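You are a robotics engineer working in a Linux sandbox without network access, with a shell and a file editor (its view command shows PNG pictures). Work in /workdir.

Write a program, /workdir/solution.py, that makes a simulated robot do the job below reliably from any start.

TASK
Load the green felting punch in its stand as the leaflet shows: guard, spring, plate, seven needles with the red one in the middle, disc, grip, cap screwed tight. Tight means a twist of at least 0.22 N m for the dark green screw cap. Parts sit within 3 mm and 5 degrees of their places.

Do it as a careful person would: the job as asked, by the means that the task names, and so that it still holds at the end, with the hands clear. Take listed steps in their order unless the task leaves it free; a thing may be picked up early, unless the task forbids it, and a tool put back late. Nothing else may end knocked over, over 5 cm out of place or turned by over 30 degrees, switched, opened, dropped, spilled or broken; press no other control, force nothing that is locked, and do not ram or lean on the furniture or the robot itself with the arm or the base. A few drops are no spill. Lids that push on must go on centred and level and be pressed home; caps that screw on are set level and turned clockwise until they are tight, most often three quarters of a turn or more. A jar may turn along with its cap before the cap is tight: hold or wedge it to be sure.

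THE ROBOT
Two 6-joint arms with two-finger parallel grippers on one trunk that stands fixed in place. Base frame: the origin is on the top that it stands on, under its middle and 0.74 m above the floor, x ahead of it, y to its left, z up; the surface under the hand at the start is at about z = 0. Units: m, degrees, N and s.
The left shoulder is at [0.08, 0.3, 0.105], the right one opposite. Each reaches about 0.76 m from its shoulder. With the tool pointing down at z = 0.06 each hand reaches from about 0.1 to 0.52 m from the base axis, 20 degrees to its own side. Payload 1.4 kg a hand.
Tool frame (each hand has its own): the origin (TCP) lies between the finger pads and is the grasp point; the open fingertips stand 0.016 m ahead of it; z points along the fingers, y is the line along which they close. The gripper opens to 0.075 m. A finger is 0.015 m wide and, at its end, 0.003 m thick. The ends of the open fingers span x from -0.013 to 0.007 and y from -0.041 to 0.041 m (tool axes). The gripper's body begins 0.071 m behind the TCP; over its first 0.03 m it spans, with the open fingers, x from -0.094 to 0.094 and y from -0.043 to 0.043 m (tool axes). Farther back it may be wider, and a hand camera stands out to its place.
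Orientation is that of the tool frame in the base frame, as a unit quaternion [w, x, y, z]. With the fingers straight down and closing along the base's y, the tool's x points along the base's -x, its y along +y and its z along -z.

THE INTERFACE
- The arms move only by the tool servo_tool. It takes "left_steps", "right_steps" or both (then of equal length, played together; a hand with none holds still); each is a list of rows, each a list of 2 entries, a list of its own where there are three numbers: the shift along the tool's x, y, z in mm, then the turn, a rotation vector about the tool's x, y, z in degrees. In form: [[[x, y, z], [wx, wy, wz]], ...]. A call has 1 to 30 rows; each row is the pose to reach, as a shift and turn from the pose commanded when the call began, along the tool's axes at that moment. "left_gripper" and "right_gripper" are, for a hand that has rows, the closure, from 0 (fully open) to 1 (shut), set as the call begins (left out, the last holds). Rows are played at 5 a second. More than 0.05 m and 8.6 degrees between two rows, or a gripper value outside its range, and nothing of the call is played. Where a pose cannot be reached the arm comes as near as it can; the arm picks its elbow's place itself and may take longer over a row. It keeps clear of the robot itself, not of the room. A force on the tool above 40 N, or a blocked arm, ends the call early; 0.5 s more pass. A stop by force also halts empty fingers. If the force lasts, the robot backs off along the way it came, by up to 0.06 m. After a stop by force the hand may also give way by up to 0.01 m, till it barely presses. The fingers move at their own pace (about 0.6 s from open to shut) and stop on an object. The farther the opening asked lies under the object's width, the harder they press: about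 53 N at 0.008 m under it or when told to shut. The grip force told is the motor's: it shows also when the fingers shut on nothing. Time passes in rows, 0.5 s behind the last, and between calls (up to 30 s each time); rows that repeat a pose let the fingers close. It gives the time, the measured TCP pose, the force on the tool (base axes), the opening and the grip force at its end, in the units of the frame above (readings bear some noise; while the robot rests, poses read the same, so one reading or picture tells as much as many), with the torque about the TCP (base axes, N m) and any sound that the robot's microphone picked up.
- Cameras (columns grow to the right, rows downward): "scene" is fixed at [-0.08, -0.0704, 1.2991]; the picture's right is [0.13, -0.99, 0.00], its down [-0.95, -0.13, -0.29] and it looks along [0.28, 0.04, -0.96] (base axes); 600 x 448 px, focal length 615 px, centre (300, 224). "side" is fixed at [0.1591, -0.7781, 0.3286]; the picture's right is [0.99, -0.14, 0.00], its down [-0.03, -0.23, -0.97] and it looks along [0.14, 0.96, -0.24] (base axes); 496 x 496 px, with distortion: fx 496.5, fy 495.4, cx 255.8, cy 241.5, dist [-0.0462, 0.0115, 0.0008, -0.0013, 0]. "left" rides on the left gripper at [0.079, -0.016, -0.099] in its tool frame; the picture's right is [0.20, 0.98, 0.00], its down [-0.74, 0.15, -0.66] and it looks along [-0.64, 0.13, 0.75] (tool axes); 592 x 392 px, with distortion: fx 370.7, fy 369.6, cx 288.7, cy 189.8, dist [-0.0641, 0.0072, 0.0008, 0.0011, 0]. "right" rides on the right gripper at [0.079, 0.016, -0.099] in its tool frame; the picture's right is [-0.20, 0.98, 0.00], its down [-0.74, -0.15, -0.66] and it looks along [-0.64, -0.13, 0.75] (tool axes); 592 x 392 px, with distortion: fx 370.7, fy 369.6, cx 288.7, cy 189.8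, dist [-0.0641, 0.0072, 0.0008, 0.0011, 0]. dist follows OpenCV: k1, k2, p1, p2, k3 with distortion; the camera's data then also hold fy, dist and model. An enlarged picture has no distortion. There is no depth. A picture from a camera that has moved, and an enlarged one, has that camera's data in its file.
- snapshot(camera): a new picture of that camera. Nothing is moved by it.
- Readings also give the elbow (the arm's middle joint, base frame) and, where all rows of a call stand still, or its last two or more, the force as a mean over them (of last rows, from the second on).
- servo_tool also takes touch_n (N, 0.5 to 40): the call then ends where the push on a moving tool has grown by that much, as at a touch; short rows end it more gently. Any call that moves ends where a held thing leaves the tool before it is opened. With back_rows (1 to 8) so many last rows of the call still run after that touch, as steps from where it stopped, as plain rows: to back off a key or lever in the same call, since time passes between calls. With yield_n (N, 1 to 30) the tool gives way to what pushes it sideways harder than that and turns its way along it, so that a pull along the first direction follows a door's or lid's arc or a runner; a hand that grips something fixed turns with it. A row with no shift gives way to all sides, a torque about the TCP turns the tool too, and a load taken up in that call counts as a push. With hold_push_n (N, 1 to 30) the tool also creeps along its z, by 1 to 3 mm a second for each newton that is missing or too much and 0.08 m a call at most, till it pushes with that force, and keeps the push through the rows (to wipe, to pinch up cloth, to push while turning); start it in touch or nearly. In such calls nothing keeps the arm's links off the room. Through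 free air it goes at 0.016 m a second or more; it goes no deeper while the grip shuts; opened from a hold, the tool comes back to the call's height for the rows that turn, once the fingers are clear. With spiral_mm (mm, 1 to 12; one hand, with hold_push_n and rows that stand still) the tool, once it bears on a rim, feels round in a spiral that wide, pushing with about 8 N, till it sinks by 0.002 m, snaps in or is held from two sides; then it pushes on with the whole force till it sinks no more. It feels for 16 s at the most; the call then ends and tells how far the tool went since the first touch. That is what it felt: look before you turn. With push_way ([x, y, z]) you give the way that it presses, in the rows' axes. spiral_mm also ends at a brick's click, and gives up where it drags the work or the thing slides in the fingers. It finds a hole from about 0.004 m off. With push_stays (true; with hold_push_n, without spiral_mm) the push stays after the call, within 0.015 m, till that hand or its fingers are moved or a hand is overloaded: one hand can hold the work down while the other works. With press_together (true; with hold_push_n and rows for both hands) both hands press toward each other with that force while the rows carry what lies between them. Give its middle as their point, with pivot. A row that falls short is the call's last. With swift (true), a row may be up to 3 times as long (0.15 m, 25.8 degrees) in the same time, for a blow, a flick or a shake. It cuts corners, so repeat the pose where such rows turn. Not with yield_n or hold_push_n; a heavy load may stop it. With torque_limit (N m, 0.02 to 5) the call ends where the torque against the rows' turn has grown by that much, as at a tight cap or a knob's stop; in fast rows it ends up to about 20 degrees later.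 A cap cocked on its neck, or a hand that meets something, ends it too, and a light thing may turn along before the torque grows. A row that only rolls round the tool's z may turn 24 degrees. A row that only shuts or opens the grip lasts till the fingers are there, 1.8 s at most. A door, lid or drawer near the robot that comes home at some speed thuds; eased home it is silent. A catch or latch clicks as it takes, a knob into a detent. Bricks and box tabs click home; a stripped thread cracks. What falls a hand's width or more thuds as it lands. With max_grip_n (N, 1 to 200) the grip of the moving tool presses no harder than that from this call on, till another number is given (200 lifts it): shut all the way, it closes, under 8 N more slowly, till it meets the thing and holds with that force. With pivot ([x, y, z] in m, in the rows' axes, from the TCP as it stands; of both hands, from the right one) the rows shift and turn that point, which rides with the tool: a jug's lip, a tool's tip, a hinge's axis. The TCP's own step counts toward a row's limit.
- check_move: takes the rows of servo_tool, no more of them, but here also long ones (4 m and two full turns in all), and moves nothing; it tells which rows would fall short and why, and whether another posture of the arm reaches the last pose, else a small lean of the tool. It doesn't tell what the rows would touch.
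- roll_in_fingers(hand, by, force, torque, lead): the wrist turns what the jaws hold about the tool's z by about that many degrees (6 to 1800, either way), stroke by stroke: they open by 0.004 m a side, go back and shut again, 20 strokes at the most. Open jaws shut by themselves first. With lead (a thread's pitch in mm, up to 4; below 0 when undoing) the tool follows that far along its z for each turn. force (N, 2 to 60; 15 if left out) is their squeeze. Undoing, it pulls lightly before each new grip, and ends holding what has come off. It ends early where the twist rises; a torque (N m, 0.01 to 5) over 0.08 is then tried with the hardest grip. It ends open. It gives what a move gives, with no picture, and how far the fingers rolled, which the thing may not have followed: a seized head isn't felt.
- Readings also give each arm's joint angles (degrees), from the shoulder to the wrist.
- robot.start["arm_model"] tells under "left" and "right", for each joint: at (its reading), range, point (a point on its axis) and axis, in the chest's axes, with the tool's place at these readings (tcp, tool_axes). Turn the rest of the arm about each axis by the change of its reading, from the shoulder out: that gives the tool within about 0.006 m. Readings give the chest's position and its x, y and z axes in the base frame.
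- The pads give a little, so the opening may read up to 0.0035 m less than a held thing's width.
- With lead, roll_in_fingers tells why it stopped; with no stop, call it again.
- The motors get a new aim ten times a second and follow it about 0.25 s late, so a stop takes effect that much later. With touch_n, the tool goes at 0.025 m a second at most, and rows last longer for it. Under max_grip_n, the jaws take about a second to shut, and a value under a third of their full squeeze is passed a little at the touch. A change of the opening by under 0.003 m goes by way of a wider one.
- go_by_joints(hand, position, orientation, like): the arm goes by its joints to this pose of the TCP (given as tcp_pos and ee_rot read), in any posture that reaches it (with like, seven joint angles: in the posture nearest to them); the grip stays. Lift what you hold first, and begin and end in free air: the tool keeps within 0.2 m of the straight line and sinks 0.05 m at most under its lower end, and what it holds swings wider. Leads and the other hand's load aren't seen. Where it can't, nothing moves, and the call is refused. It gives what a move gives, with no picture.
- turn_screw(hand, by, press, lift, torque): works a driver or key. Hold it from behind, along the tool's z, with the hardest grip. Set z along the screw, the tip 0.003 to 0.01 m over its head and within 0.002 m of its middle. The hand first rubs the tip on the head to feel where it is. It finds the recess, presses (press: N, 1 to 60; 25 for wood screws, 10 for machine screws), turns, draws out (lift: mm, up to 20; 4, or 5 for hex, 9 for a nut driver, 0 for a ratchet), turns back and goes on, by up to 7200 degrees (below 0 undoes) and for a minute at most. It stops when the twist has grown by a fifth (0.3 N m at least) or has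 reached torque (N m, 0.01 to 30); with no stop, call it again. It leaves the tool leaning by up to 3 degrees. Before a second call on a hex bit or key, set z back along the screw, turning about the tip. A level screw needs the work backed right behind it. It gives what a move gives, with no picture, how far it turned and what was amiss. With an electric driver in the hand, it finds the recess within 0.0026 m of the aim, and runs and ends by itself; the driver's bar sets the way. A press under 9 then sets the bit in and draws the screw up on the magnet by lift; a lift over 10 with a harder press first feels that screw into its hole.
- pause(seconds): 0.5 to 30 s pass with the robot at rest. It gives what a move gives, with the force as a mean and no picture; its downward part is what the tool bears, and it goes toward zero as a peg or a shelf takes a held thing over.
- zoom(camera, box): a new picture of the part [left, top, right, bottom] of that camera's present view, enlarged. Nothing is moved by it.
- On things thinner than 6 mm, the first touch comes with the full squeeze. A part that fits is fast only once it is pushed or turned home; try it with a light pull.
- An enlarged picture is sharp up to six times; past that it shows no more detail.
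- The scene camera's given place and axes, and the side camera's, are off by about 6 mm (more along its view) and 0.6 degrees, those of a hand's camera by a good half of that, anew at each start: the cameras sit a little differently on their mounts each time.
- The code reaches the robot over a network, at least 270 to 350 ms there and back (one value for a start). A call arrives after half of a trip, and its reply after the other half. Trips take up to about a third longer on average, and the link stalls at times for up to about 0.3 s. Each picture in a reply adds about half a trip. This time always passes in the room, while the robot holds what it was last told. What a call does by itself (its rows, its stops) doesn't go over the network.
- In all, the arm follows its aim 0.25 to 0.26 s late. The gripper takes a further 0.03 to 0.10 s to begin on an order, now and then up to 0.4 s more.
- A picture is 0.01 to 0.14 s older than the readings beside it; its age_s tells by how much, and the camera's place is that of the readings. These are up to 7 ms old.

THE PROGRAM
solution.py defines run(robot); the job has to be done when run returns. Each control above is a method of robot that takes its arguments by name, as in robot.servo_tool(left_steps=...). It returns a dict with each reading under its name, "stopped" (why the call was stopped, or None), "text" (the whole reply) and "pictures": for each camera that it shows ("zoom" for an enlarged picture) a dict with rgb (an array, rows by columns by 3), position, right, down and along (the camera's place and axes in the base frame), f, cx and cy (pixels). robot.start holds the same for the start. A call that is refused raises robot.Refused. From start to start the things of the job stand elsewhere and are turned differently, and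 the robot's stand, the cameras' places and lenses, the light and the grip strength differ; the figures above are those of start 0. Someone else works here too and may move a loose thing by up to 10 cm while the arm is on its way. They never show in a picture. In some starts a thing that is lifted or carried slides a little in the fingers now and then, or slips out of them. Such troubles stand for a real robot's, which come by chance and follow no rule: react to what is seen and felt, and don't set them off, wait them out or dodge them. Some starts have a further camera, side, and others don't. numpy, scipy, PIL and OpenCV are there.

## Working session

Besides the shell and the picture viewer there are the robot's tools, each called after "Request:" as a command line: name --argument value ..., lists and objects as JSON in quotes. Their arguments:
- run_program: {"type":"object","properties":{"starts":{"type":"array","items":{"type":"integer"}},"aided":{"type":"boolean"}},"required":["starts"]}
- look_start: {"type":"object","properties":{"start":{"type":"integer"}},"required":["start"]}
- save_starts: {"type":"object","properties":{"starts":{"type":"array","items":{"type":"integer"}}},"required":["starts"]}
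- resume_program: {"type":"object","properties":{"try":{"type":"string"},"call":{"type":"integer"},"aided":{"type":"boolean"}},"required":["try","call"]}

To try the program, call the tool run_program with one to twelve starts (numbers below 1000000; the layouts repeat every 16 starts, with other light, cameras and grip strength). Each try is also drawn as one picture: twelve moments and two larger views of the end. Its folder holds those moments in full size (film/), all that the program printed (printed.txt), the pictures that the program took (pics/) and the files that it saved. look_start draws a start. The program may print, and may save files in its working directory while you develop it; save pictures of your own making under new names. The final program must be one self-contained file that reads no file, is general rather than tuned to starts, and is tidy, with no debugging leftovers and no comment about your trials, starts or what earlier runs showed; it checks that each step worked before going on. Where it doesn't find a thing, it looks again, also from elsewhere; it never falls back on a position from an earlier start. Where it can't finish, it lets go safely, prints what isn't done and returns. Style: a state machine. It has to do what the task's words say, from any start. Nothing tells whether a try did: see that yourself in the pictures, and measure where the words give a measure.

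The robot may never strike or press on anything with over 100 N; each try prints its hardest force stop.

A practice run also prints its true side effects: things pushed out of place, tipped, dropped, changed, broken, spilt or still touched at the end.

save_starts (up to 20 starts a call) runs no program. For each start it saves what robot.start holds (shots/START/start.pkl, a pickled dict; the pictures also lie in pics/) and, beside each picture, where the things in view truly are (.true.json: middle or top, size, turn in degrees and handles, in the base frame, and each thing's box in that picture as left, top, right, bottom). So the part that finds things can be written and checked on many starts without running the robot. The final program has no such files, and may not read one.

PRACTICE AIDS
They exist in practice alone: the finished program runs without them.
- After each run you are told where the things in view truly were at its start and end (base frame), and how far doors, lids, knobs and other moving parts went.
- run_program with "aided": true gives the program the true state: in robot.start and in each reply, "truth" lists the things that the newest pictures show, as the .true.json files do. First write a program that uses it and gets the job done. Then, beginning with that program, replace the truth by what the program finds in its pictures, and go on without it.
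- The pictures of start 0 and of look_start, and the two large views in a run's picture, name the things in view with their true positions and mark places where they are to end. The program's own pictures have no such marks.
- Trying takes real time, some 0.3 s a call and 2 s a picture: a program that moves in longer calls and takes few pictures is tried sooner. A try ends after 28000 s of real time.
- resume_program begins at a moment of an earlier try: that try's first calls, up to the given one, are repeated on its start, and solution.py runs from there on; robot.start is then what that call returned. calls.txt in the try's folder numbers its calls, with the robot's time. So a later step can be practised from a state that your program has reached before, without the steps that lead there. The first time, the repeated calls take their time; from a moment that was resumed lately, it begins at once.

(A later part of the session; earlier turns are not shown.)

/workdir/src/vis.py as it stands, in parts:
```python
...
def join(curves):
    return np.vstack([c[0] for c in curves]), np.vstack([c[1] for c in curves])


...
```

Request:
run_program --starts '[32,33,34,35,36,37,38,39,40,41,42,43]' --aided true

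```text
start 32: the program ran to its end; ended at 397 s after 303 calls; force stops 0; side effects: none; picture: runs/014_start32/film.png
truly, at the start (base frame, m): clear guard tube middle [0.395, 0.05, 0.018], turned -106.0 degrees; guard spring middle [0.127, 0.062, 0.012], turned -66.0 degrees; white needle plate middle [0.171, 0.214, 0.013], turned -75.0 degrees; yellow topped needle middle [0.316, 0.056, 0.047], turned -4.0 degrees; yellow topped needle middle [0.313, 0.026, 0.047], turned -4.0 degrees; yellow topped needle middle [0.325, 0.176, 0.047], turned -4.0 degrees; black pressure disc middle [0.386, -0.07, 0.007], turned 136.0 degrees; orange grip ring middle [0.265, -0.167, 0.01], turned -101.0 degrees; dark green screw cap middle [0.318, -0.26, 0.022], turned -25.0 degrees; folded teal t-shirt middle [0.293, -0.424, 0.03], turned -89.0 degrees; folded teal t-shirt middle [0.299, -0.419, 0.01], turned -91.0 degrees; beech needle rack middle [0.318, 0.116, 0.023], turned -94.0 degrees; mended teal t-shirt middle [0.549, -0.417, 0.033], its own corners (two of the hem, then the upper outer ends) [[0.451, -0.443, 0.002], [0.542, -0.455, 0.002], [0.622, -0.484, 0.003], [0.508, -0.348, 0.003]], the middle of its top edge [0.651, -0.383, 0.009], 22% lying open; green punch barrel middle [0.265, -0.08, 0.07], turned -90.0 degrees; punch leaflet middle [0.575, -0.021, 0.133], turned -78.0 degrees
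truly, at the end (base frame, m): clear guard tube middle [0.265, -0.079, 0.069], turned -139.0 degrees; guard spring middle [0.126, 0.059, 0.012], turned -65.0 degrees; white needle plate middle [0.171, 0.214, 0.013], turned -75.0 degrees; yellow topped needle middle [0.316, 0.056, 0.047], turned -4.0 degrees; yellow topped needle middle [0.313, 0.026, 0.047], turned -4.0 degrees; yellow topped needle middle [0.325, 0.176, 0.047], turned -4.0 degrees; black pressure disc middle [0.386, -0.07, 0.007], turned 136.0 degrees; orange grip ring middle [0.265, -0.167, 0.01], turned -101.0 degrees; dark green screw cap middle [0.318, -0.26, 0.022], turned -25.0 degrees; folded teal t-shirt middle [0.293, -0.424, 0.03], turned -89.0 degrees; folded teal t-shirt middle [0.299, -0.419, 0.01], turned -91.0 degrees; mended teal t-shirt middle [0.549, -0.417, 0.033], its own corners (two of the hem, then the upper outer ends) [[0.451, -0.443, 0.002], [0.542, -0.455, 0.002], [0.622, -0.484, 0.003], [0.508, -0.348, 0.003]], the middle of its top edge [0.651, -0.383, 0.009], 22% lying open; green punch barrel middle [0.265, -0.08, 0.07], turned -90.0 degrees; beech needle rack middle [0.318, 0.116, 0.023], turned -94.0 degrees
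Not done: spring, plate, red needle, needle 1, needle 2, needle 3, needle 4, needle 5, needle 6, disc, grip, cap, tightening the cap

start 33: the program ran to its end; ended at 297 s after 219 calls; force stops 0; side effects: none; picture: runs/014_start33/film.png
truly, at the start (base frame, m): clear guard tube middle [0.138, -0.154, 0.018], turned -65.0 degrees; guard spring middle [0.267, 0.175, 0.012], turned -53.0 degrees; white needle plate middle [0.204, 0.316, 0.013], turned -54.0 degrees; red topped needle middle [0.393, 0.207, 0.047], turned 11.0 degrees; yellow topped needle middle [0.399, 0.178, 0.047], turned 11.0 degrees; yellow topped needle middle [0.371, 0.325, 0.047], turned 11.0 degrees; yellow topped needle middle [0.376, 0.296, 0.047], turned 11.0 degrees; yellow topped needle middle [0.382, 0.266, 0.047], turned 11.0 degrees; yellow topped needle middle [0.388, 0.237, 0.047], turned 11.0 degrees; black pressure disc middle [0.286, -0.114, 0.007], turned -72.0 degrees; orange grip ring middle [0.37, -0.115, 0.01], turned -105.0 degrees; dark green screw cap middle [0.133, 0.028, 0.022], turned 114.0 degrees; beech needle rack middle [0.385, 0.236, 0.023], turned -79.0 degrees; folded teal t-shirt middle [0.293, -0.324, 0.03], turned -89.0 degrees; folded teal t-shirt middle [0.299, -0.319, 0.01], turned -91.0 degrees; mended teal t-shirt middle [0.549, -0.317, 0.033], its own corners (two of the hem, then the upper outer ends) [[0.451, -0.343, 0.002], [0.542, -0.355, 0.002], [0.622, -0.384, 0.003], [0.508, -0.248, 0.003]], the middle of its top edge [0.651, -0.283, 0.009], 22% lying open
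truly, at the end (base frame, m): clear guard tube middle [0.265, 0.019, 0.068], turned -106.0 degrees; guard spring middle [0.264, 0.174, 0.012], turned -42.0 degrees; white needle plate middle [0.204, 0.316, 0.013], turned -54.0 degrees; red topped needle middle [0.393, 0.207, 0.047], turned 11.0 degrees; yellow topped needle middle [0.399, 0.178, 0.047], turned 11.0 degrees; yellow topped needle middle [0.404, 0.148, 0.047], turned 11.0 degrees; yellow topped needle middle [0.371, 0.325, 0.047], turned 11.0 degrees; yellow topped needle middle [0.376, 0.296, 0.047], turned 11.0 degrees; yellow topped needle middle [0.382, 0.266, 0.047], turned 11.0 degrees; yellow topped needle middle [0.388, 0.237, 0.047], turned 11.0 degrees; black pressure disc middle [0.286, -0.114, 0.007], turned -72.0 degrees; orange grip ring middle [0.37, -0.115, 0.01], turned -105.0 degrees; dark green screw cap middle [0.133, 0.028, 0.022], turned 114.0 degrees; folded teal t-shirt middle [0.293, -0.324, 0.03], turned -89.0 degrees; folded teal t-shirt middle [0.299, -0.319, 0.01], turned -91.0 degrees; beech needle rack middle [0.385, 0.236, 0.023], turned -79.0 degrees
Not done: spring, plate, red needle, needle 1, needle 2, needle 3, needle 4, needle 5, needle 6, disc, grip, cap, tightening the cap

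start 34: the program ran to its end; ended at 672 s after 478 calls; force stops 0; side effects: gp rack tipped; gp needle3 is still touched; picture: runs/014_start34/film.png
truly, at the start (base frame, m): clear guard tube middle [0.068, 0.125, 0.018], turned 61.0 degrees; guard spring middle [0.165, 0.087, 0.012], turned -122.0 degrees; white needle plate middle [0.237, 0.305, 0.013], turned 40.0 degrees; yellow topped needle middle [0.347, 0.057, 0.047], turned 9.0 degrees; yellow topped needle middle [0.351, 0.027, 0.047], turned 9.0 degrees; black pressure disc middle [0.172, -0.013, 0.007], turned 178.0 degrees; orange grip ring middle [0.193, -0.204, 0.01], turned -86.0 degrees; dark green screw cap middle [0.374, -0.064, 0.022], turned 128.0 degrees; folded teal t-shirt middle [0.293, -0.424, 0.03], turned -89.0 degrees; folded teal t-shirt middle [0.299, -0.419, 0.01], turned -91.0 degrees; beech needle rack middle [0.336, 0.116, 0.023], turned -81.0 degrees; mended teal t-shirt middle [0.549, -0.417, 0.033], its own corners (two of the hem, then the upper outer ends) [[0.451, -0.443, 0.002], [0.542, -0.455, 0.002], [0.622, -0.484, 0.003], [0.508, -0.348, 0.003]], the middle of its top edge [0.651, -0.383, 0.009], 22% lying open; green punch barrel middle [0.265, -0.08, 0.07], turned -90.0 degrees; punch leaflet middle [0.547, 0.057, 0.133], turned -83.0 degrees
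truly, at the end (base frame, m): clear guard tube middle [0.266, -0.079, 0.043], turned 64.0 degrees; guard spring middle [0.262, -0.083, 0.072], turned -160.0 degrees; white needle plate middle [0.258, -0.087, 0.097], turned -32.0 degrees; yellow topped needle middle [0.271, -0.081, 0.069], turned -64.0 degrees; yellow topped needle middle [0.271, -0.086, 0.068], turned 44.0 degrees; yellow topped needle middle [0.253, -0.055, 0.161], turned -56.0 degrees; yellow topped needle middle [0.256, -0.089, 0.065], turned -60.0 degrees; yellow topped needle middle [0.256, -0.08, 0.067], turned -64.0 degrees; black pressure disc middle [0.172, -0.013, 0.007], turned 178.0 degrees; orange grip ring middle [0.193, -0.204, 0.01], turned -86.0 degrees; dark green screw cap middle [0.334, -0.129, 0.022], turned 80.0 degrees; beech needle rack middle [0.313, -0.066, 0.091], turned -22.0 degrees; green punch barrel middle [0.262, -0.083, 0.075], turned -90.0 degrees; folded teal t-shirt middle [0.293, -0.424, 0.03], turned -89.0 degrees; punch leaflet middle [0.547, 0.057, 0.133], turned -84.0 degrees; folded teal t-shirt middle [0.299, -0.419, 0.01], turned -91.0 degrees
Not done: needle 6, disc, grip, cap, tightening the cap

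start 35: the program ran to its end; ended at 906 s after 628 calls; force stops 0; side effects: none; picture: runs/014_start35/film.png
truly, at the start (base frame, m): clear guard tube middle [0.194, 0.193, 0.018], turned -83.0 degrees; guard spring middle [0.188, 0.114, 0.012], turned -128.0 degrees; white needle plate middle [0.253, 0.206, 0.013], turned -9.0 degrees; yellow topped needle middle [0.338, 0.22, 0.047], turned -2.0 degrees; yellow topped needle middle [0.337, 0.19, 0.047], turned -2.0 degrees; yellow topped needle middle [0.335, 0.13, 0.047], turned -2.0 degrees; black pressure disc middle [0.259, -0.19, 0.007], turned 130.0 degrees; orange grip ring middle [0.119, -0.12, 0.01], turned -69.0 degrees; dark green screw cap middle [0.197, 0.014, 0.022], turned 94.0 degrees; beech needle rack middle [0.333, 0.13, 0.023], turned -92.0 degrees; punch leaflet middle [0.512, 0.112, 0.133], turned -86.0 degrees; folded teal t-shirt middle [0.293, -0.424, 0.03], turned -89.0 degrees; folded teal t-shirt middle [0.299, -0.419, 0.01], turned -91.0 degrees; mended teal t-shirt middle [0.549, -0.417, 0.033], its own corners (two of the hem, then the upper outer ends) [[0.451, -0.443, 0.002], [0.542, -0.455, 0.002], [0.622, -0.484, 0.003], [0.508, -0.348, 0.003]], the middle of its top edge [0.651, -0.383, 0.009], 22% lying open; green punch barrel middle [0.265, -0.08, 0.07], turned -90.0 degrees
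truly, at the end (base frame, m): clear guard tube middle [0.264, -0.08, 0.038], turned -57.0 degrees; guard spring middle [0.265, -0.08, 0.067], turned -134.0 degrees; white needle plate middle [0.263, -0.08, 0.093], turned -30.0 degrees; yellow topped needle middle [0.272, -0.087, 0.062], turned -71.0 degrees; yellow topped needle middle [0.265, -0.091, 0.062], turned -60.0 degrees; yellow topped needle middle [0.257, -0.078, 0.062], turned -63.0 degrees; black pressure disc middle [0.263, -0.08, 0.109], turned 146.0 degrees; orange grip ring middle [0.117, -0.118, 0.01], turned -65.0 degrees; dark green screw cap middle [0.197, 0.014, 0.022], turned 94.0 degrees; folded teal t-shirt middle [0.293, -0.424, 0.03], turned -89.0 degrees; folded teal t-shirt middle [0.299, -0.419, 0.01], turned -91.0 degrees; mended teal t-shirt middle [0.549, -0.417, 0.033], its own corners (two of the hem, then the upper outer ends) [[0.451, -0.443, 0.002], [0.542, -0.455, 0.002], [0.622, -0.484, 0.003], [0.508, -0.348, 0.003]], the middle of its top edge [0.651, -0.383, 0.009], 22% lying open; beech needle rack middle [0.336, 0.13, 0.023], turned -92.0 degrees; green punch barrel middle [0.264, -0.08, 0.07], turned -90.0 degrees; punch leaflet middle [0.512, 0.112, 0.133], turned -86.0 degrees
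Not done: grip, cap, tightening the cap

start 36: the program ran to its end; ended at 377 s after 272 calls; force stops 0; side effects: none; picture: runs/014_start36/film.png
truly, at the start (base frame, m): clear guard tube middle [0.357, 0.227, 0.018], turned 75.0 degrees; guard spring middle [0.132, -0.011, 0.012], turned -98.0 degrees; white needle plate middle [0.177, 0.168, 0.013], turned -130.0 degrees; yellow topped needle middle [0.312, 0.126, 0.047], turned 25.0 degrees; black pressure disc middle [0.166, -0.194, 0.007], turned 81.0 degrees; orange grip ring middle [0.391, -0.289, 0.01], turned 47.0 degrees; dark green screw cap middle [0.376, -0.118, 0.022], turned 74.0 degrees; green punch barrel middle [0.265, -0.13, 0.07], turned -90.0 degrees; folded teal t-shirt middle [0.293, -0.474, 0.03], turned -89.0 degrees; folded teal t-shirt middle [0.299, -0.469, 0.01], turned -91.0 degrees; mended teal t-shirt middle [0.549, -0.467, 0.033], its own corners (two of the hem, then the upper outer ends) [[0.451, -0.493, 0.002], [0.542, -0.505, 0.002], [0.622, -0.534, 0.003], [0.508, -0.398, 0.003]], the middle of its top edge [0.651, -0.433, 0.009], 22% lying open; punch leaflet middle [0.571, -0.102, 0.133], turned -88.0 degrees; beech needle rack middle [0.348, 0.043, 0.023], turned -65.0 degrees
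truly, at the end (base frame, m): clear guard tube middle [0.264, -0.129, 0.068], turned 7.0 degrees; guard spring middle [0.132, -0.016, 0.012], turned -99.0 degrees; white needle plate middle [0.177, 0.168, 0.013], turned -130.0 degrees; red topped needle middle [0.362, 0.017, 0.047], turned 25.0 degrees; yellow topped needle middle [0.312, 0.126, 0.047], turned 25.0 degrees; yellow topped needle middle [0.35, 0.044, 0.047], turned 25.0 degrees; black pressure disc middle [0.166, -0.194, 0.007], turned 81.0 degrees; orange grip ring middle [0.391, -0.289, 0.01], turned 47.0 degrees; dark green screw cap middle [0.376, -0.118, 0.022], turned 74.0 degrees; folded teal t-shirt middle [0.293, -0.474, 0.03], turned -89.0 degrees; folded teal t-shirt middle [0.299, -0.469, 0.01], turned -91.0 degrees; mended teal t-shirt middle [0.549, -0.467, 0.033], its own corners (two of the hem, then the upper outer ends) [[0.451, -0.493, 0.002], [0.542, -0.505, 0.002], [0.622, -0.534, 0.003], [0.508, -0.398, 0.003]], the middle of its top edge [0.651, -0.433, 0.009], 22% lying open; green punch barrel middle [0.265, -0.13, 0.07], turned -90.0 degrees
Not done: spring, plate, red needle, needle 1, needle 2, needle 3, needle 4, needle 5, needle 6, disc, grip, cap, tightening the cap

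start 37: the program ran to its end; ended at 1337 s after 938 calls; force stops 0; side effects: none; picture: runs/014_start37/film.png
truly, at the start (base frame, m): clear guard tube middle [0.396, -0.073, 0.018], turned 10.0 degrees; guard spring middle [0.232, 0.099, 0.012], turned -87.0 degrees; white needle plate middle [0.228, 0.226, 0.013], turned 178.0 degrees; red topped needle middle [0.356, 0.054, 0.047], turned 4.0 degrees; yellow topped needle middle [0.358, 0.024, 0.047], turned 4.0 degrees; yellow topped needle middle [0.361, -0.006, 0.047], turned 4.0 degrees; yellow topped needle middle [0.347, 0.174, 0.047], turned 4.0 degrees; yellow topped needle middle [0.349, 0.144, 0.047], turned 4.0 degrees; yellow topped needle middle [0.351, 0.114, 0.047], turned 4.0 degrees; yellow topped needle middle [0.354, 0.084, 0.047], turned 4.0 degrees; black pressure disc middle [0.25, -0.192, 0.007], turned -113.0 degrees; orange grip ring middle [0.173, -0.169, 0.01], turned -146.0 degrees; dark green screw cap middle [0.099, -0.081, 0.022], turned 102.0 degrees; folded teal t-shirt middle [0.293, -0.424, 0.03], turned -89.0 degrees; folded teal t-shirt middle [0.299, -0.419, 0.01], turned -91.0 degrees; mended teal t-shirt middle [0.549, -0.417, 0.033], its own corners (two of the hem, then the upper outer ends) [[0.451, -0.443, 0.002], [0.542, -0.455, 0.002], [0.622, -0.484, 0.003], [0.508, -0.348, 0.003]], the middle of its top edge [0.651, -0.383, 0.009], 22% lying open
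truly, at the end (base frame, m): clear guard tube middle [0.265, -0.08, 0.038], turned 20.0 degrees; white needle plate middle [0.265, -0.079, 0.093], turned 87.0 degrees; red topped needle middle [0.266, -0.082, 0.062], turned -67.0 degrees; yellow topped needle middle [0.273, -0.077, 0.062], turned -66.0 degrees; yellow topped needle middle [0.274, -0.082, 0.062], turned 51.0 degrees; yellow topped needle middle [0.266, -0.09, 0.062], turned -47.0 degrees; yellow topped needle middle [0.258, -0.086, 0.062], turned -64.0 degrees; yellow topped needle middle [0.258, -0.077, 0.062], turned -66.0 degrees; yellow topped needle middle [0.266, -0.073, 0.062], turned -70.0 degrees; black pressure disc middle [0.265, -0.079, 0.109], turned -121.0 degrees; orange grip ring middle [0.265, -0.079, 0.07], turned 170.0 degrees; dark green screw cap middle [0.265, -0.08, 0.102], turned 75.0 degrees; folded teal t-shirt middle [0.293, -0.424, 0.03], turned -89.0 degrees; folded teal t-shirt middle [0.299, -0.419, 0.01], turned -91.0 degrees; mended teal t-shirt middle [0.549, -0.417, 0.033], its own corners (two of the hem, then the upper outer ends) [[0.451, -0.443, 0.002], [0.542, -0.455, 0.002], [0.622, -0.484, 0.003], [0.508, -0.348, 0.003]], the middle of its top edge [0.651, -0.383, 0.009], 22% lying open; green punch barrel middle [0.265, -0.08, 0.07], turned -92.0 degrees
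Not done: tightening the cap

start 38: the program ran to its end; ended at 1247 s after 850 calls; force stops 0; side effects: none; picture: runs/014_start38/film.png
truly, at the start (base frame, m): clear guard tube middle [0.163, 0.053, 0.018], turned -57.0 degrees; guard spring middle [0.177, 0.124, 0.012], turned -66.0 degrees; white needle plate middle [0.006, 0.161, 0.013], turned -163.0 degrees; yellow topped needle middle [0.265, 0.282, 0.047], turned -4.0 degrees; yellow topped needle middle [0.263, 0.252, 0.047], turned -4.0 degrees; black pressure disc middle [0.081, -0.066, 0.007], turned -106.0 degrees; orange grip ring middle [0.372, -0.202, 0.01], turned -127.0 degrees; dark green screw cap middle [0.283, -0.058, 0.022], turned 111.0 degrees; mended teal t-shirt middle [0.499, -0.367, 0.033], its own corners (two of the hem, then the upper outer ends) [[0.401, -0.393, 0.002], [0.492, -0.405, 0.002], [0.572, -0.434, 0.003], [0.458, -0.298, 0.003]], the middle of its top edge [0.601, -0.333, 0.009], 22% lying open; beech needle rack middle [0.257, 0.192, 0.023], turned -94.0 degrees; folded teal t-shirt middle [0.243, -0.374, 0.03], turned -89.0 degrees; folded teal t-shirt middle [0.249, -0.369, 0.01], turned -91.0 degrees; punch leaflet middle [0.433, 0.08, 0.133], turned -90.0 degrees; green punch barrel middle [0.215, -0.03, 0.07], turned -90.0 degrees
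truly, at the end (base frame, m): clear guard tube middle [0.215, -0.03, 0.038], turned -54.0 degrees; guard spring middle [0.215, -0.03, 0.067], turned -49.0 degrees; white needle plate middle [0.215, -0.029, 0.093], turned -92.0 degrees; yellow topped needle middle [0.223, -0.027, 0.062], turned -69.0 degrees; yellow topped needle middle [0.224, -0.036, 0.062], turned -63.0 degrees; black pressure disc middle [0.215, -0.029, 0.109], turned -141.0 degrees; orange grip ring middle [0.214, -0.03, 0.07], turned -89.0 degrees; dark green screw cap middle [0.215, -0.03, 0.102], turned 150.0 degrees; folded teal t-shirt middle [0.243, -0.374, 0.03], turned -89.0 degrees; folded teal t-shirt middle [0.249, -0.369, 0.01], turned -91.0 degrees; mended teal t-shirt middle [0.499, -0.367, 0.033], its own corners (two of the hem, then the upper outer ends) [[0.401, -0.393, 0.002], [0.492, -0.405, 0.002], [0.572, -0.434, 0.003], [0.458, -0.298, 0.003]], the middle of its top edge [0.601, -0.333, 0.009], 22% lying open; beech needle rack middle [0.259, 0.193, 0.023], turned -94.0 degrees; punch leaflet middle [0.434, 0.082, 0.133], turned -90.0 degrees

start 39: the program ran to its end; ended at 1383 s after 949 calls; force stops 0; side effects: none; picture: runs/014_start39/film.png
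truly, at the start (base frame, m): clear guard tube middle [0.356, -0.137, 0.018], turned 21.0 degrees; guard spring middle [0.216, 0.058, 0.012], turned -75.0 degrees; white needle plate middle [0.256, 0.243, 0.013], turned 115.0 degrees; red topped needle middle [0.36, 0.105, 0.047], turned -20.0 degrees; yellow topped needle middle [0.35, 0.076, 0.047], turned -20.0 degrees; yellow topped needle middle [0.339, 0.048, 0.047], turned -20.0 degrees; yellow topped needle middle [0.402, 0.217, 0.047], turned -20.0 degrees; yellow topped needle middle [0.391, 0.189, 0.047], turned -20.0 degrees; yellow topped needle middle [0.381, 0.161, 0.047], turned -20.0 degrees; yellow topped needle middle [0.37, 0.133, 0.047], turned -20.0 degrees; black pressure disc middle [0.394, -0.043, 0.007], turned -41.0 degrees; orange grip ring middle [0.123, -0.084, 0.01], turned 54.0 degrees; dark green screw cap middle [0.244, -0.236, 0.022], turned 101.0 degrees; beech needle rack middle [0.368, 0.133, 0.023], turned -110.0 degrees; folded teal t-shirt middle [0.293, -0.424, 0.03], turned -89.0 degrees; folded teal t-shirt middle [0.299, -0.419, 0.01], turned -91.0 degrees
truly, at the end (base frame, m): clear guard tube middle [0.266, -0.079, 0.038], turned 58.0 degrees; guard spring middle [0.266, -0.08, 0.067], turned -36.0 degrees; white needle plate middle [0.264, -0.08, 0.093], turned 87.0 degrees; red topped needle middle [0.265, -0.082, 0.062], turned -76.0 degrees; yellow topped needle middle [0.266, -0.073, 0.062], turned -68.0 degrees; yellow topped needle middle [0.273, -0.078, 0.062], turned -67.0 degrees; yellow topped needle middle [0.273, -0.087, 0.062], turned -67.0 degrees; yellow topped needle middle [0.265, -0.091, 0.062], turned -67.0 degrees; yellow topped needle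 middle [0.259, -0.085, 0.062], turned -34.0 degrees; yellow topped needle middle [0.258, -0.077, 0.062], turned -69.0 degrees; black pressure disc middle [0.264, -0.079, 0.109], turned -45.0 degrees; orange grip ring middle [0.266, -0.08, 0.07], turned 27.0 degrees; dark green screw cap middle [0.265, -0.08, 0.102], turned 134.0 degrees; folded teal t-shirt middle [0.293, -0.424, 0.03], turned -89.0 degrees; folded teal t-shirt middle [0.299, -0.419, 0.01], turned -91.0 degrees; mended teal t-shirt middle [0.549, -0.417, 0.033], its own corners (two of the hem, then the upper outer ends) [[0.451, -0.443, 0.002], [0.542, -0.455, 0.002], [0.622, -0.484, 0.003], [0.508, -0.348, 0.003]], the middle of its top edge [0.651, -0.383, 0.009], 22% lying open

start 40: the program ran to its end; ended at 514 s after 367 calls; force stops 0; side effects: none; picture: runs/014_start40/film.png
truly, at the start (base frame, m): clear guard tube middle [0.158, -0.126, 0.018], turned 1.0 degrees; guard spring middle [0.245, 0.095, 0.012], turned 167.0 degrees; white needle plate middle [0.181, 0.246, 0.013], turned 12.0 degrees; yellow topped needle middle [0.339, 0.067, 0.047], turned -21.0 degrees; yellow topped needle middle [0.404, 0.234, 0.047], turned -21.0 degrees; yellow topped needle middle [0.393, 0.206, 0.047], turned -21.0 degrees; yellow topped needle middle [0.382, 0.178, 0.047], turned -21.0 degrees; black pressure disc middle [0.383, -0.007, 0.007], turned -50.0 degrees; orange grip ring middle [0.389, -0.122, 0.01], turned -158.0 degrees; dark green screw cap middle [0.194, -0.02, 0.022], turned -178.0 degrees; beech needle rack middle [0.369, 0.151, 0.023], turned -111.0 degrees; folded teal t-shirt middle [0.293, -0.424, 0.03], turned -89.0 degrees; folded teal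 t-shirt middle [0.299, -0.419, 0.01], turned -91.0 degrees; mended teal t-shirt middle [0.549, -0.417, 0.033], its own corners (two of the hem, then the upper outer ends) [[0.451, -0.443, 0.002], [0.542, -0.455, 0.002], [0.622, -0.484, 0.003], [0.508, -0.348, 0.003]], the middle of its top edge [0.651, -0.383, 0.009], 22% lying open; green punch barrel middle [0.265, -0.08, 0.07], turned -90.0 degrees; punch leaflet middle [0.566, 0.003, 0.133], turned -88.0 degrees
truly, at the end (base frame, m): clear guard tube middle [0.265, -0.079, 0.038], turned 20.0 degrees; guard spring middle [0.265, -0.08, 0.067], turned 151.0 degrees; white needle plate middle [0.264, -0.079, 0.093], turned -89.0 degrees; yellow topped needle middle [0.266, -0.09, 0.062], turned -62.0 degrees; yellow topped needle middle [0.405, 0.236, 0.048], turned -21.0 degrees; yellow topped needle middle [0.394, 0.208, 0.048], turned -21.0 degrees; yellow topped needle middle [0.45, 0.12, 0.001], turned -174.0 degrees; black pressure disc middle [0.383, -0.007, 0.007], turned -50.0 degrees; orange grip ring middle [0.389, -0.122, 0.01], turned -158.0 degrees; dark green screw cap middle [0.194, -0.02, 0.022], turned -178.0 degrees; folded teal t-shirt middle [0.293, -0.424, 0.03], turned -89.0 degrees; folded teal t-shirt middle [0.299, -0.419, 0.01], turned -91.0 degrees; mended teal t-shirt middle [0.549, -0.417, 0.033], its own corners (two of the hem, then the upper outer ends) [[0.451, -0.443, 0.002], [0.542, -0.455, 0.002], [0.622, -0.484, 0.003], [0.508, -0.348, 0.003]], the middle of its top edge [0.651, -0.383, 0.009], 22% lying open; beech needle rack middle [0.372, 0.152, 0.023], turned -111.0 degrees; green punch barrel middle [0.265, -0.08, 0.07], turned -90.0 degrees
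Not done: needle 4, needle 5, needle 6, disc, grip, cap, tightening the cap

start 41: the program ran to its end; ended at 1267 s after 876 calls; force stops 0; side effects: none; picture: runs/014_start41/film.png
truly, at the start (base frame, m): clear guard tube middle [0.357, 0.163, 0.018], turned 157.0 degrees; guard spring middle [0.157, 0.13, 0.012], turned -52.0 degrees; white needle plate middle [0.237, 0.362, 0.013], turned -84.0 degrees; yellow topped needle middle [0.282, 0.105, 0.047], turned 0.0 degrees; black pressure disc middle [0.306, -0.184, 0.007], turned -81.0 degrees; orange grip ring middle [0.174, -0.19, 0.01], turned -111.0 degrees; dark green screw cap middle [0.28, -0.116, 0.022], turned -123.0 degrees; mended teal t-shirt middle [0.499, -0.367, 0.033], its own corners (two of the hem, then the upper outer ends) [[0.401, -0.393, 0.002], [0.492, -0.405, 0.002], [0.572, -0.434, 0.003], [0.458, -0.298, 0.003]], the middle of its top edge [0.601, -0.333, 0.009], 22% lying open; folded teal t-shirt middle [0.243, -0.374, 0.03], turned -89.0 degrees; beech needle rack middle [0.28, 0.165, 0.023], turned -90.0 degrees; folded teal t-shirt middle [0.249, -0.369, 0.01], turned -91.0 degrees; punch leaflet middle [0.531, -0.003, 0.133], turned -95.0 degrees; green punch barrel middle [0.215, -0.03, 0.07], turned -90.0 degrees; light switch rocker middle [0.686, 0.35, 0.453], turned to 7.0 degrees (shut -7.0, open 7.0)
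truly, at the end (base frame, m): clear guard tube middle [0.216, -0.03, 0.038], turned 98.0 degrees; guard spring middle [0.215, -0.03, 0.067], turned -48.0 degrees; white needle plate middle [0.215, -0.03, 0.093], turned -151.0 degrees; yellow topped needle middle [0.224, -0.028, 0.062], turned -64.0 degrees; black pressure disc middle [0.215, -0.03, 0.109], turned -47.0 degrees; orange grip ring middle [0.215, -0.03, 0.07], turned -52.0 degrees; dark green screw cap middle [0.215, -0.03, 0.102], turned -118.0 degrees; folded teal t-shirt middle [0.243, -0.374, 0.03], turned -89.0 degrees; folded teal t-shirt middle [0.249, -0.369, 0.01], turned -91.0 degrees; mended teal t-shirt middle [0.499, -0.367, 0.033], its own corners (two of the hem, then the upper outer ends) [[0.401, -0.393, 0.002], [0.492, -0.405, 0.002], [0.572, -0.434, 0.003], [0.458, -0.298, 0.003]], the middle of its top edge [0.601, -0.333, 0.009], 22% lying open; beech needle rack middle [0.282, 0.166, 0.023], turned -90.0 degrees
truly, parts that move: light switch rocker turns from -7 (shut) to 7 (open) degrees: 7 at the start, 7 to 7 on the way, 7 at the end

start 42: the program ran to its end; ended at 989 s after 954 calls; force stops 0; side effects: none; picture: runs/014_start42/film.png
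truly, at the start (base frame, m): clear guard tube middle [0.01, 0.112, 0.018], turned -144.0 degrees; guard spring middle [0.134, 0.027, 0.012], turned -120.0 degrees; white needle plate middle [0.165, 0.226, 0.013], turned 70.0 degrees; yellow topped needle middle [0.305, 0.094, 0.047], turned 3.0 degrees; black pressure disc middle [0.138, -0.303, 0.007], turned 100.0 degrees; orange grip ring middle [0.322, -0.242, 0.01], turned -22.0 degrees; dark green screw cap middle [0.138, -0.119, 0.022], turned 116.0 degrees; mended teal t-shirt middle [0.499, -0.467, 0.033], its own corners (two of the hem, then the upper outer ends) [[0.401, -0.493, 0.002], [0.492, -0.505, 0.002], [0.572, -0.534, 0.003], [0.458, -0.398, 0.003]], the middle of its top edge [0.601, -0.433, 0.009], 22% lying open; green punch barrel middle [0.215, -0.13, 0.07], turned -90.0 degrees; folded teal t-shirt middle [0.243, -0.474, 0.03], turned -89.0 degrees; folded teal t-shirt middle [0.249, -0.469, 0.01], turned -91.0 degrees; punch leaflet middle [0.498, -0.008, 0.133], turned -81.0 degrees; beech needle rack middle [0.307, 0.004, 0.023], turned -87.0 degrees
truly, at the end (base frame, m): clear guard tube middle [0.215, -0.13, 0.038], turned -132.0 degrees; guard spring middle [0.215, -0.13, 0.067], turned -119.0 degrees; white needle plate middle [0.214, -0.129, 0.093], turned -34.0 degrees; red topped needle middle [0.216, -0.127, 0.062], turned 46.0 degrees; yellow topped needle middle [0.223, -0.132, 0.062], turned 55.0 degrees; yellow topped needle middle [0.215, -0.136, 0.063], turned 46.0 degrees; yellow topped needle middle [0.207, -0.136, 0.062], turned -72.0 degrees; yellow topped needle middle [0.207, -0.127, 0.062], turned -74.0 degrees; yellow topped needle middle [0.217, -0.119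, 0.063], turned 23.0 degrees; yellow topped needle middle [0.224, -0.123, 0.062], turned 46.0 degrees; black pressure disc middle [0.138, -0.303, 0.007], turned 100.0 degrees; orange grip ring middle [0.322, -0.242, 0.01], turned -22.0 degrees; dark green screw cap middle [0.138, -0.119, 0.022], turned 116.0 degrees; folded teal t-shirt middle [0.243, -0.474, 0.03], turned -89.0 degrees; folded teal t-shirt middle [0.249, -0.469, 0.01], turned -91.0 degrees; mended teal t-shirt middle [0.499, -0.467, 0.033], its own corners (two of the hem, then the upper outer ends) [[0.401, -0.493, 0.002], [0.492, -0.505, 0.002], [0.572, -0.534, 0.003], [0.458, -0.398, 0.003]], the middle of its top edge [0.601, -0.433, 0.009], 22% lying open
Not done: disc, grip, cap, tightening the cap

start 43: the program ran to its end; ended at 1383 s after 908 calls; force stops 0; side effects: none; picture: runs/014_start43/film.png
truly, at the start (base frame, m): clear guard tube middle [0.1, -0.047, 0.018], turned -145.0 degrees; guard spring middle [0.225, 0.115, 0.012], turned -113.0 degrees; white needle plate middle [0.196, 0.28, 0.013], turned 77.0 degrees; black pressure disc middle [0.308, -0.24, 0.007], turned -166.0 degrees; orange grip ring middle [0.35, -0.139, 0.01], turned 70.0 degrees; dark green screw cap middle [0.146, -0.22, 0.022], turned 93.0 degrees; folded teal t-shirt middle [0.293, -0.424, 0.03], turned -89.0 degrees; folded teal t-shirt middle [0.299, -0.419, 0.01], turned -91.0 degrees; beech needle rack middle [0.343, 0.118, 0.023], turned -77.0 degrees; mended teal t-shirt middle [0.549, -0.417, 0.033], its own corners (two of the hem, then the upper outer ends) [[0.451, -0.443, 0.002], [0.542, -0.455, 0.002], [0.622, -0.484, 0.003], [0.508, -0.348, 0.003]],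 the middle of its top edge [0.651, -0.383, 0.009], 22% lying open; green punch barrel middle [0.265, -0.08, 0.07], turned -90.0 degrees; punch leaflet middle [0.561, 0.023, 0.133], turned -95.0 degrees
truly, at the end (base frame, m): clear guard tube middle [0.264, -0.08, 0.038], turned 179.0 degrees; guard spring middle [0.264, -0.08, 0.067], turned -134.0 degrees; white needle plate middle [0.265, -0.079, 0.093], turned -32.0 degrees; orange grip ring middle [0.265, -0.079, 0.07], turned 91.0 degrees; dark green screw cap middle [0.265, -0.08, 0.102], turned 93.0 degrees; folded teal t-shirt middle [0.293, -0.424, 0.03], turned -89.0 degrees; folded teal t-shirt middle [0.299, -0.419, 0.01], turned -91.0 degrees; mended teal t-shirt middle [0.549, -0.417, 0.033], its own corners (two of the hem, then the upper outer ends) [[0.451, -0.443, 0.002], [0.542, -0.455, 0.002], [0.622, -0.484, 0.003], [0.508, -0.348, 0.003]], the middle of its top edge [0.651, -0.383, 0.009], 22% lying open; green punch barrel middle [0.265, -0.08, 0.07], turned -92.0 degrees; beech needle rack middle [0.346, 0.118, 0.023], turned -77.0 degrees
Not done: tightening the cap
```

```bash
cd /workdir; cat > tr.sh <<'E'
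#!/bin/bash
for d in runs/$1_start*; do echo "${d##*start} $(tail -1 $d/notes.txt | cut -d' ' -f3) $(grep "TROUBLE\|SOUND" $d/notes.txt | head -${2:-3} | sed 's/TROUBLE //' | cut -c1-110 | tr '\n' ' ')"; done
E
chmod +x tr.sh; ./tr.sh 014; grep -h "empty" runs/014*/notes.txt | awk '{printf "%s ",$3}'; echo; grep -h "gripped" runs/014*/notes.txt | awk '{printf "%s ",$3}'
```

```text
32 574.96 [229] insert the spring does not go in [250] insert the spring does not go in [269] insert the spring does not go in 
33 430.62 [150] insert the spring does not go in [168] insert the spring does not go in [184] insert the spring does not go in 
34 1062.69 [470] insert the left camera does not find the barrel [478] insert the left camera does not find the barrel [478] recover a pose is beyond the left arm's reach 
35 1541.4 [192] read_rack the right arm was stopped: out of reach [553] insert the right camera does not find the barrel [572] insert the right camera does not find the barrel 
36 562.86 [183] insert the spring does not go in [203] insert the spring does not go in [238] insert the spring does not go in 
37 3095.49 [562] pick the right arm was stopped: out of reach [794] screw the left camera does not find the barrel [821] tighten the left camera does not find the barrel 
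38 2651.3 [510] insert the left camera does not find the barrel [585] pick the cap is not where it was [606] pick the cap is not where it was 
39 3460.53 [79] pick the guard is not where it was [584] pick the fingers do not get down beside the cap [881] prove the left camera does not find the barrel 
40 735.34 [354] carry the needle 4 cannot be held over the barrel [355] carry the needle 4 cannot be held over the barrel [355] carry the needle 4 cannot be held over the barrel 
41 3351.97 [528] insert the right camera does not find the barrel 
42 1611.55 [133] insert a pose is beyond the left arm's reach [144] insert a pose is beyond the left arm's reach [559] pick the right arm was stopped: out of reach 
43 2832.69 [106] insert the guard is not seen in the hand [160] insert a pose is beyond the left arm's reach [612] pick the fingers do not get down beside the cap 
59.1 59.3 58.9 58.9 59.8 59.0 0.0 0.0 59.6 59.2 55.4 55.0 0.0 59.2 59.2 0.0 56.2 56.2 59.2 59.3 54.9 0.0 55.1 54.8 
32.1 32.3 32.4 32.0 32.8 32.4 38.5 0.7 1.1 1.1 0.7 0.7 0.7 1.1 33.1 31.9 38.0 0.9 0.9 0.9 0.9 0.9 0.9 0.9 31.6 48.7 32.3 31.9 33.1 32.0 37.4 1.2 0.8 1.2 0.8 0.8 0.8 0.8 31.6 48.8 47.6 32.2 32.2 38.0 0.9 0.9 0.9 0.9 0.9 0.9 0.9 31.6 49.3 47.6 32.3 31.6 38.1 1.0 1.0 1.0 1.0 1.0 1.0 0.7 32.0 47.6 47.6 33.0 31.8 38.0 1.0 1.0 1.0 1.1 1.0 33.0 32.0 38.2 0.9 0.9 0.7 1.0 1.0 0.9 0.9 31.5 48.8 47.4 32.9 31.7 37.8 0.9 0.9 0.9 0.9 1.1 0.9 0.8 32.3 32.0 38.0 0.7 1.0 1.0 1.0 1.0 1.3 1.0 31.4 48.5 47.9 
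```

```bash
cd /workdir && for s in 37 38 39 41 43; do grep strokes runs/014_start$s/notes.txt | cut -c1-150; grep turned runs/014_start$s/notes.txt | python3 -c "
import sys,re
L=[re.sub(r'[\[\]]',' ',l).split() for l in sys.stdin]; print(' '.join(f'{float(l[2]):.0f}:{l[12]}/{l[4]}' for l in L if 1030<float(l[2])<1180), L[-1][13:], 'max free', max(float(l[12]) for l in L if float(l[2])<1030))"; grep "\] cap" runs/014_start$s/notes.txt | tail -2 | cut -c1-150; done; for s in 32 33 36 35 37; do grep "measure guard\|placed guard" runs/014_start$s/notes.txt | tail -3 | cut -c1-170; done
```

```text
[643] strokes right 5 99.13 -0.87 {'force': 12, 'step': 4, 'rows': 3, 'tight': 0.9, 'opt': {}}
[809] strokes right 5 99.13 -0.87 {'force': 12, 'step': 4, 'rows': 3, 'tight': 0.9, 'opt': {}}
[836] strokes right 5 99.13 -0.87 {'force': 12, 'step': 4, 'rows': 3, 'tight': 0.9, 'opt': {}}
[863] strokes right 5 99.13 -0.87 {'force': 12, 'step': 4, 'rows': 3, 'tight': 0.9, 'opt': {}}
1036:0.11/0.98 1048:0.11/0.78 1060:0.17/0.82 1072:0.12/1.0 1083:0.15/1.45 1093:0.53/3.36 1096:0.68/4.15 1121:0.46/3.26 1135:0.24/1.68 1145:0.54/3.63 1158:0.34/2.8 1169:0.53/3.44 ['8.5', 'None'] max free 0.15
[892] cap [-0.15  0.06 78.89] 2.38 9.18 [0.68 0.56] TRUE [0. 0.] t0 z[0.08, 0.124] [(77.0, 0), (-92.0, 0)]
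[909] cap [-0.11  0.29 78.55] 3.26 7.93 [0.64 0.48] TRUE [0. 0.] t0 z[0.08, 0.124] [(75.0, 0), (-92.0, 0)]
[680] strokes right 10 110.79 10.79 {'force': 20, 'step': 3, 'rows': 30, 'tight': 0.5, 'opt': {'torque_limit': 0.3}}
[784] strokes left 10 -14.46 -114.46 {'force': 20, 'step': 3, 'rows': 30, 'tight': 0.5, 'opt': {'torque_limit': 0.3}}
[822] strokes left 10 -14.46 -114.46 {'force': 20, 'step': 3, 'rows': 30, 'tight': 0.5, 'opt': {'torque_limit': 0.3}}
1089:0.21/-1.32 1096:0.62/-4.01 ['15.8', 'None'] max free 0.12
[834] cap [ 1.26  0.14 79.33] 1.83 -2.78 [0.66 0.43] TRUE [0. 0.] t0 z[0.081, 0.125] [(-115.0, 0), (-92.0, 0)]
[844] cap [-0.26 -0.3  79.02] 2.73 -7.52 [0.52 0.57] TRUE [0. 0.] t0 z[0.08, 0.124] [(150.0, 0), (-92.0, 0)]
[678] strokes right 20 97.58 -2.42 {'force': 40, 'step': 2, 'rows': 2, 'tight': 0.7, 'opt': {}}
[896] strokes right 15 97.58 -2.42 {'force': 40, 'step': 2, 'rows': 2, 'tight': 0.7, 'opt': {}}
[923] strokes right 15 97.58 -2.42 {'force': 40, 'step': 2, 'rows': 2, 'tight': 0.7, 'opt': {}}
1064:0.08/0.75 1164:0.12/0.72 1032:0.08/0.34 1036:0.09/0.69 1040:0.15/0.74 1044:0.07/0.82 1048:0.12/0.72 1052:0.08/0.77 1056:0.09/0.85 1060:0.07/0.69 1064:0.13/0.63 1068:0.11/0.62 1072:0.11/0.84 1076:0.16/0.87 1079:0.21/1.49 1082:0.38/2.37 1085:0.55/3.5 1089:0.6/3.57 1093:0.6/3.56 1097:0.59/3.83 1108:0.71/4.19 ['30.3', 'None'] max free 0.16
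[935] cap [ 0.04  0.54 78.74] 2.56 0.29 [0.58 0.56] TRUE [0. 0.] t0 z[0.08, 0.124] [(134.0, 0), (-91.0, 0)]
[943] cap [-0.1   0.14 78.93] 1.12 0.46 [0.64 0.65] TRUE [0. 0.] t0 z[0.08, 0.124] [(134.0, 0), (-91.0, 0)]
[630] strokes right 5 107.16 7.16 {'force': 25, 'step': 3, 'rows': 1, 'tight': 0.4, 'opt': {}}
1063:0.1/0.62 1066:0.1/0.68 1069:0.13/0.76 1072:0.11/0.76 1074:0.11/0.84 1161:0.11/1.23 1164:0.06/0.87 1167:0.1/1.07 1170:0.14/0.87 1173:0.1/1.03 1033:0.12/0.67 1035:0.1/1.04 1038:0.1/1.07 1042:0.1/1.03 1044:0.08/1.02 1047:0.11/1.0 1050:0.11/0.9 1053:0.08/0.97 1056:0.11/0.78 1060:0.1/0.7 1062:0.09/0.94 1066:0.09/0.83 1068:0.08/1.12 1071:0.12/1.03 1074:0.09/1.12 1078:0.13/0.72 1080:0.11/0.99 1083:0.15/0.99 1086:0.09/1.21 1090:0.13/0.94 1092:0.13/1.14 1095:0.21/1.3 ['21.0', 'None'] max free 0.16
[860] cap [-0.2   0.45 79.11] 2.59 -0.33 [0.62 0.48] TRUE [0. 0.] t0 z[0.08, 0.124] [(-113.0, 0), (-92.0, 0)]
[870] cap [ 0.15  0.43 79.36] 1.94 -4.47 [0.48 0.6 ] TRUE [0. 0.] t0 z[0.08, 0.124] [(-118.0, 0), (-91.0, 0)]
[696] strokes right 5 97.27 -2.73 {'force': 12, 'step': 4, 'rows': 3, 'tight': 0.9, 'opt': {}}
1036:0.12/1.08 1048:0.12/0.89 1060:0.1/1.05 1072:0.12/1.02 1083:0.07/1.16 1095:0.16/1.12 1099:0.13/1.59 1110:0.46/2.73 1120:0.68/4.48 1134:0.42/2.75 1146:0.44/2.67 1158:0.47/2.82 1171:0.16/1.9 ['11.2', 'None'] max free 0.15
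[886] cap [-0.03 -0.24 78.79] 2.35 3.58 [0.57 0.59] TRUE [0. 0.] t0 z[0.08, 0.124] [(94.0, 0), (-92.0, 0)]
[902] cap [ 1.25 -0.5  78.08] 0.62 2.92 [0.71 0.61] TRUE [0. 0.] t0 z[0.08, 0.124] [(93.0, 0), (-92.0, 0)]
[186] measure guard foot [-0.74  1.36 65.1 ] tilt [ 1.21 -2.51] change [-0.05  0.04  0.  ] [0.82 0.86] TRUE [0. 1.] t3 z[0.064, 0.101]
[195] measure guard foot [-0.66  1.34 66.79] tilt [ 1.02 -2.33] change [ 0.04 -0.02 -0.01] [0.82 0.84] TRUE [0. 1.] t3 z[0.066, 0.103]
[202] placed guard False [ 4.7   3.76 11.48] 3.41 3.44 [0.43 0.43] TRUE [0. 1.] t6 z[0.049, 0.089]
[102] measure guard foot [ 0.05 -0.6  83.73] tilt [0.17 0.58] change [-0.17 -0.07  0.07] [0.77 0.61] TRUE [ 0. -1.] t1 z[0.084, 0.119]
[105] measure guard foot [-0.16 -0.72 63.9 ] tilt [0.1  0.58] change [-0.   -0.06  0.06] [0.77 0.6 ] TRUE [ 0. -1.] t1 z[0.064, 0.099]
[112] placed guard False [ 1.39 -5.4  16.62] 1.66 1.72 [0.15 0.15] TRUE [ 0. -1.] t4 z[0.05, 0.087]
[125] measure guard foot [-0.13 -0.76 61.41] tilt [-0.35  0.52] change [ 0.24 -0.73 -0.24] [0.44 0.42] TRUE [-1.  1.] t5 z[0.061, 0.1]
[128] measure guard foot [ 0.5  -0.58 61.33] tilt [-0.28  0.78] change [-0.06 -0.13 -0.01] [0.42 0.42] TRUE [-1.  2.] t5 z[0.061, 0.1]
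[135] placed guard False [-10.17   1.12  20.7 ] 4.99 5.0 [0.29 0.29] TRUE [-1.  1.] t6 z[0.049, 0.088]
[103] measure guard foot [-0.61 -0.73 62.58] tilt [ 0.12 -0.11] change [ 0.   -0.02  0.05] [0.79 0.8 ] TRUE [-1. -1.] t1 z[0.062, 0.098]
[107] measure guard foot [ 0.26  0.01 62.61] tilt [-0.16 -0.43] change [-0.06  0.1   0.09] [0.79 0.77] TRUE [0. 0.] t1 z[0.062, 0.098]
[114] placed guard True [-1.23  0.33 20.01] 1.37 1.37 [0.79 0.79] TRUE [-1.  0.] t0 z[0.02, 0.055]
[105] measure guard foot [ 1.74  1.99 62.42] tilt [-0.6  -0.07] change [ 0.19  0.11 -0.09] [0.78 0.48] TRUE [1. 2.] t0 z[0.062, 0.098]
[110] measure guard foot [ 0.16 -0.14 62.18] tilt [-0.35  0.26] change [-0.04  0.03 -0.01] [0.78 0.57] TRUE [0. 0.] t1 z[0.062, 0.097]
[117] placed guard True [-0.89 -0.61 21.9 ] 0.37 0.38 [0.77 0.77] TRUE [0. 0.] t0 z[0.02, 0.055]
```

```bash
cd /workdir && cat > n.sh <<'E'
#!/bin/bash
# n.sh run from to [pattern to drop]
awk -v a=$2 -v b=$3 '{n=substr($1,2,length($1)-2)+0; if(n>=a&&n<=b)print}' runs/$1/notes.txt | grep -v "${4:-trim\|register\|choose}" | sed -E 's/ +/ /g; s/\[ /[/g; s/ \]/]/g' | cut -c1-${5:-170}
E
chmod +x n.sh; for d in runs/01[24]_start*; do echo ${d##*/} $(grep -B12 -m1 "placed guard" $d/notes.txt | grep "measure guard" | tail -1 | sed -E 's/.*foot//; s/change \[[^]]*\]//; s/ +/ /g') $(grep -m1 "placed guard" $d/notes.txt | sed 's/.*TRUE//'); done; ./n.sh 014_start36 88 130; ./n.sh 014_start32 88 140
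```

```text
012_start0 [-0.01 0.3 62.66] tilt [-0.32 -0.57] [0.77 0.82] TRUE [0. 1.] t1 z[0.062, 0.098] [ 0. -1.] t0 z[0.02, 0.055]
012_start3
014_start32 [-0.66 1.34 66.79] tilt [ 1.02 -2.33] [0.82 0.84] TRUE [0. 1.] t3 z[0.066, 0.103] [0. 1.] t6 z[0.049, 0.089]
014_start33 [-0.16 -0.72 63.9 ] tilt [0.1 0.58] [0.77 0.6 ] TRUE [ 0. -1.] t1 z[0.064, 0.099] [ 0. -1.] t4 z[0.05, 0.087]
014_start34 [-0.32 -0.38 62.51] tilt [0.01 0.46] [0.82 0.82] TRUE [0. 0.] t0 z[0.063, 0.098] [1. 0.] t0 z[0.02, 0.055]
014_start35 [ 0.26 0.01 62.61] tilt [-0.16 -0.43] [0.79 0.77] TRUE [0. 0.] t1 z[0.062, 0.098] [-1. 0.] t0 z[0.02, 0.055]
014_start36 [ 0.5 -0.58 61.33] tilt [-0.28 0.78] [0.42 0.42] TRUE [-1. 2.] t5 z[0.061, 0.1] [-1. 1.] t6 z[0.049, 0.088]
014_start37 [ 0.16 -0.14 62.18] tilt [-0.35 0.26] [0.78 0.57] TRUE [0. 0.] t1 z[0.062, 0.097] [0. 0.] t0 z[0.02, 0.055]
014_start38 [-0.12 0.04 64.36] tilt [-0.12 0.22] [0.83 0.84] TRUE [0. 1.] t0 z[0.064, 0.099] [0. 1.] t0 z[0.02, 0.055]
014_start39 [-0.11 -0.1 65.97] tilt [ 0.29 -0.07] [0.71 0.56] TRUE [ 0. -1.] t1 z[0.066, 0.101] [0. 0.] t0 z[0.02, 0.055]
014_start40 [-0.36 0.06 62.23] tilt [0.44 0. ] [0.83 0.64] TRUE [-1. -1.] t1 z[0.062, 0.098] [0. 0.] t0 z[0.02, 0.055]
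014_start41 [ 0.16 -0.24 64.65] tilt [0.17 0.13] [0.76 0.72] TRUE [0. 0.] t0 z[0.065, 0.1] [0. 0.] t0 z[0.02, 0.055]
014_start42 [-0.12 0.05 64.28] tilt [0.42 0.02] [0.84 0.84] TRUE [0. 0.] t1 z[0.064, 0.099] [0. 0.] t0 z[0.02, 0.055]
014_start43 [-0.09 -0.08 63.69] tilt [ 0.1 -0.2] [0.8 0.77] TRUE [0. 0.] t0 z[0.064, 0.099] [0. 0.] t0 z[0.02, 0.055]
[94] STATE insert guard t 133.2
[96] measure guard foot [-1.73 -3.94 112.76] tilt [-3.31 0.33] change [2.2 -1.5 0.54] [0.5 0.35] TRUE [-3. -5.] t4 z[0.111, 0.149]
[106] measure guard foot [2.5 -0.94 96.11] tilt [-0.74 0.19] change [0.83 -0.98 -0.87] [0.41 0.39] TRUE [2. -1.] t5 z[0.095, 0.133]
[115] measure guard foot [0.29 -0.14 95.28] tilt [-0.25 0.3] change [0.28 -0.25 -0.36] [0.37 0.29] TRUE [0. 0.] t5 z[0.094, 0.133]
[116] lowered [0.3 0.21 82.53] [6.6 -10.7 3.6]
[118] measure guard foot [1.21 -1.74 82.95] tilt [-0.74 0.62] change [0.62 -0.64 -0.24] [0.47 0.37] TRUE [0. -1.] t5 z[0.082, 0.121]
[122] measure guard foot [-0.19 0.23 83.67] tilt [-0.41 0.31] change [-0.43 0.47 0.26] [0.43 0.32] TRUE [-1. 1.] t5 z[0.083, 0.122]
[123] lowered [-0.21 0.18 61.66] [5. -10.2 3.2]
[125] measure guard foot [-0.13 -0.76 61.41] tilt [-0.35 0.52] change [0.24 -0.73 -0.24] [0.44 0.42] TRUE [-1. 1.] t5 z[0.061, 0.1]
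[128] measure guard foot [0.5 -0.58 61.33] tilt [-0.28 0.78] change [-0.06 -0.13 -0.01] [0.42 0.42] TRUE [-1. 2.] t5 z[0.061, 0.1]
[130] STATE check guard t 176.3
[94] STATE insert guard t 130.8
[96] measure guard foot [4.03 -11.77 116.34] tilt [-1.02 2.74] change [4.88 -7.87 1.32] [0.36 0.32] TRUE [1. -9.] t2 z[0.116, 0.152]
[99] measure guard foot [-4.25 2.9 94.9] tilt [3.17 -3.94] change [-3.18 3.53 0.36] [0.77 0.85] TRUE [-3. 2.] t5 z[0.093, 0.132]
[108] measure guard foot [0.28 0.25 97.17] tilt [1.68 -3.34] change [-0.01 -0.04 -0.04] [0.77 0.85] TRUE [1. -1.] t4 z[0.096, 0.134]
[117] measure guard foot [-0.18 0.21 98.47] tilt [1.51 -2.64] change [0.02 -0.04 -0.02] [0.74 0.86] TRUE [0. -1.] t3 z[0.097, 0.135]
[126] measure guard foot [0.36 -0.36 97.54] tilt [1.48 -2.67] change [0.02 -0.01 -0.01] [0.78 0.86] TRUE [1. -1.] t3 z[0.096, 0.134]
[135] measure guard foot [-0.33 -0.05 97.5] tilt [1.5 -2.61] change [-0.04 0.05 0.02] [0.75 0.85] TRUE [0. -1.] t3 z[0.096, 0.134]
[136] lowered [-0.61 -0.87 83.2] [3.2 -7.4 3.]
[138] measure guard foot [-0.27 -0.64 82.66] tilt [1.68 -2.87] change [-0.04 0.04 -0.03] [0.81 0.88] TRUE [0. -2.] t4 z[0.081, 0.119]
```

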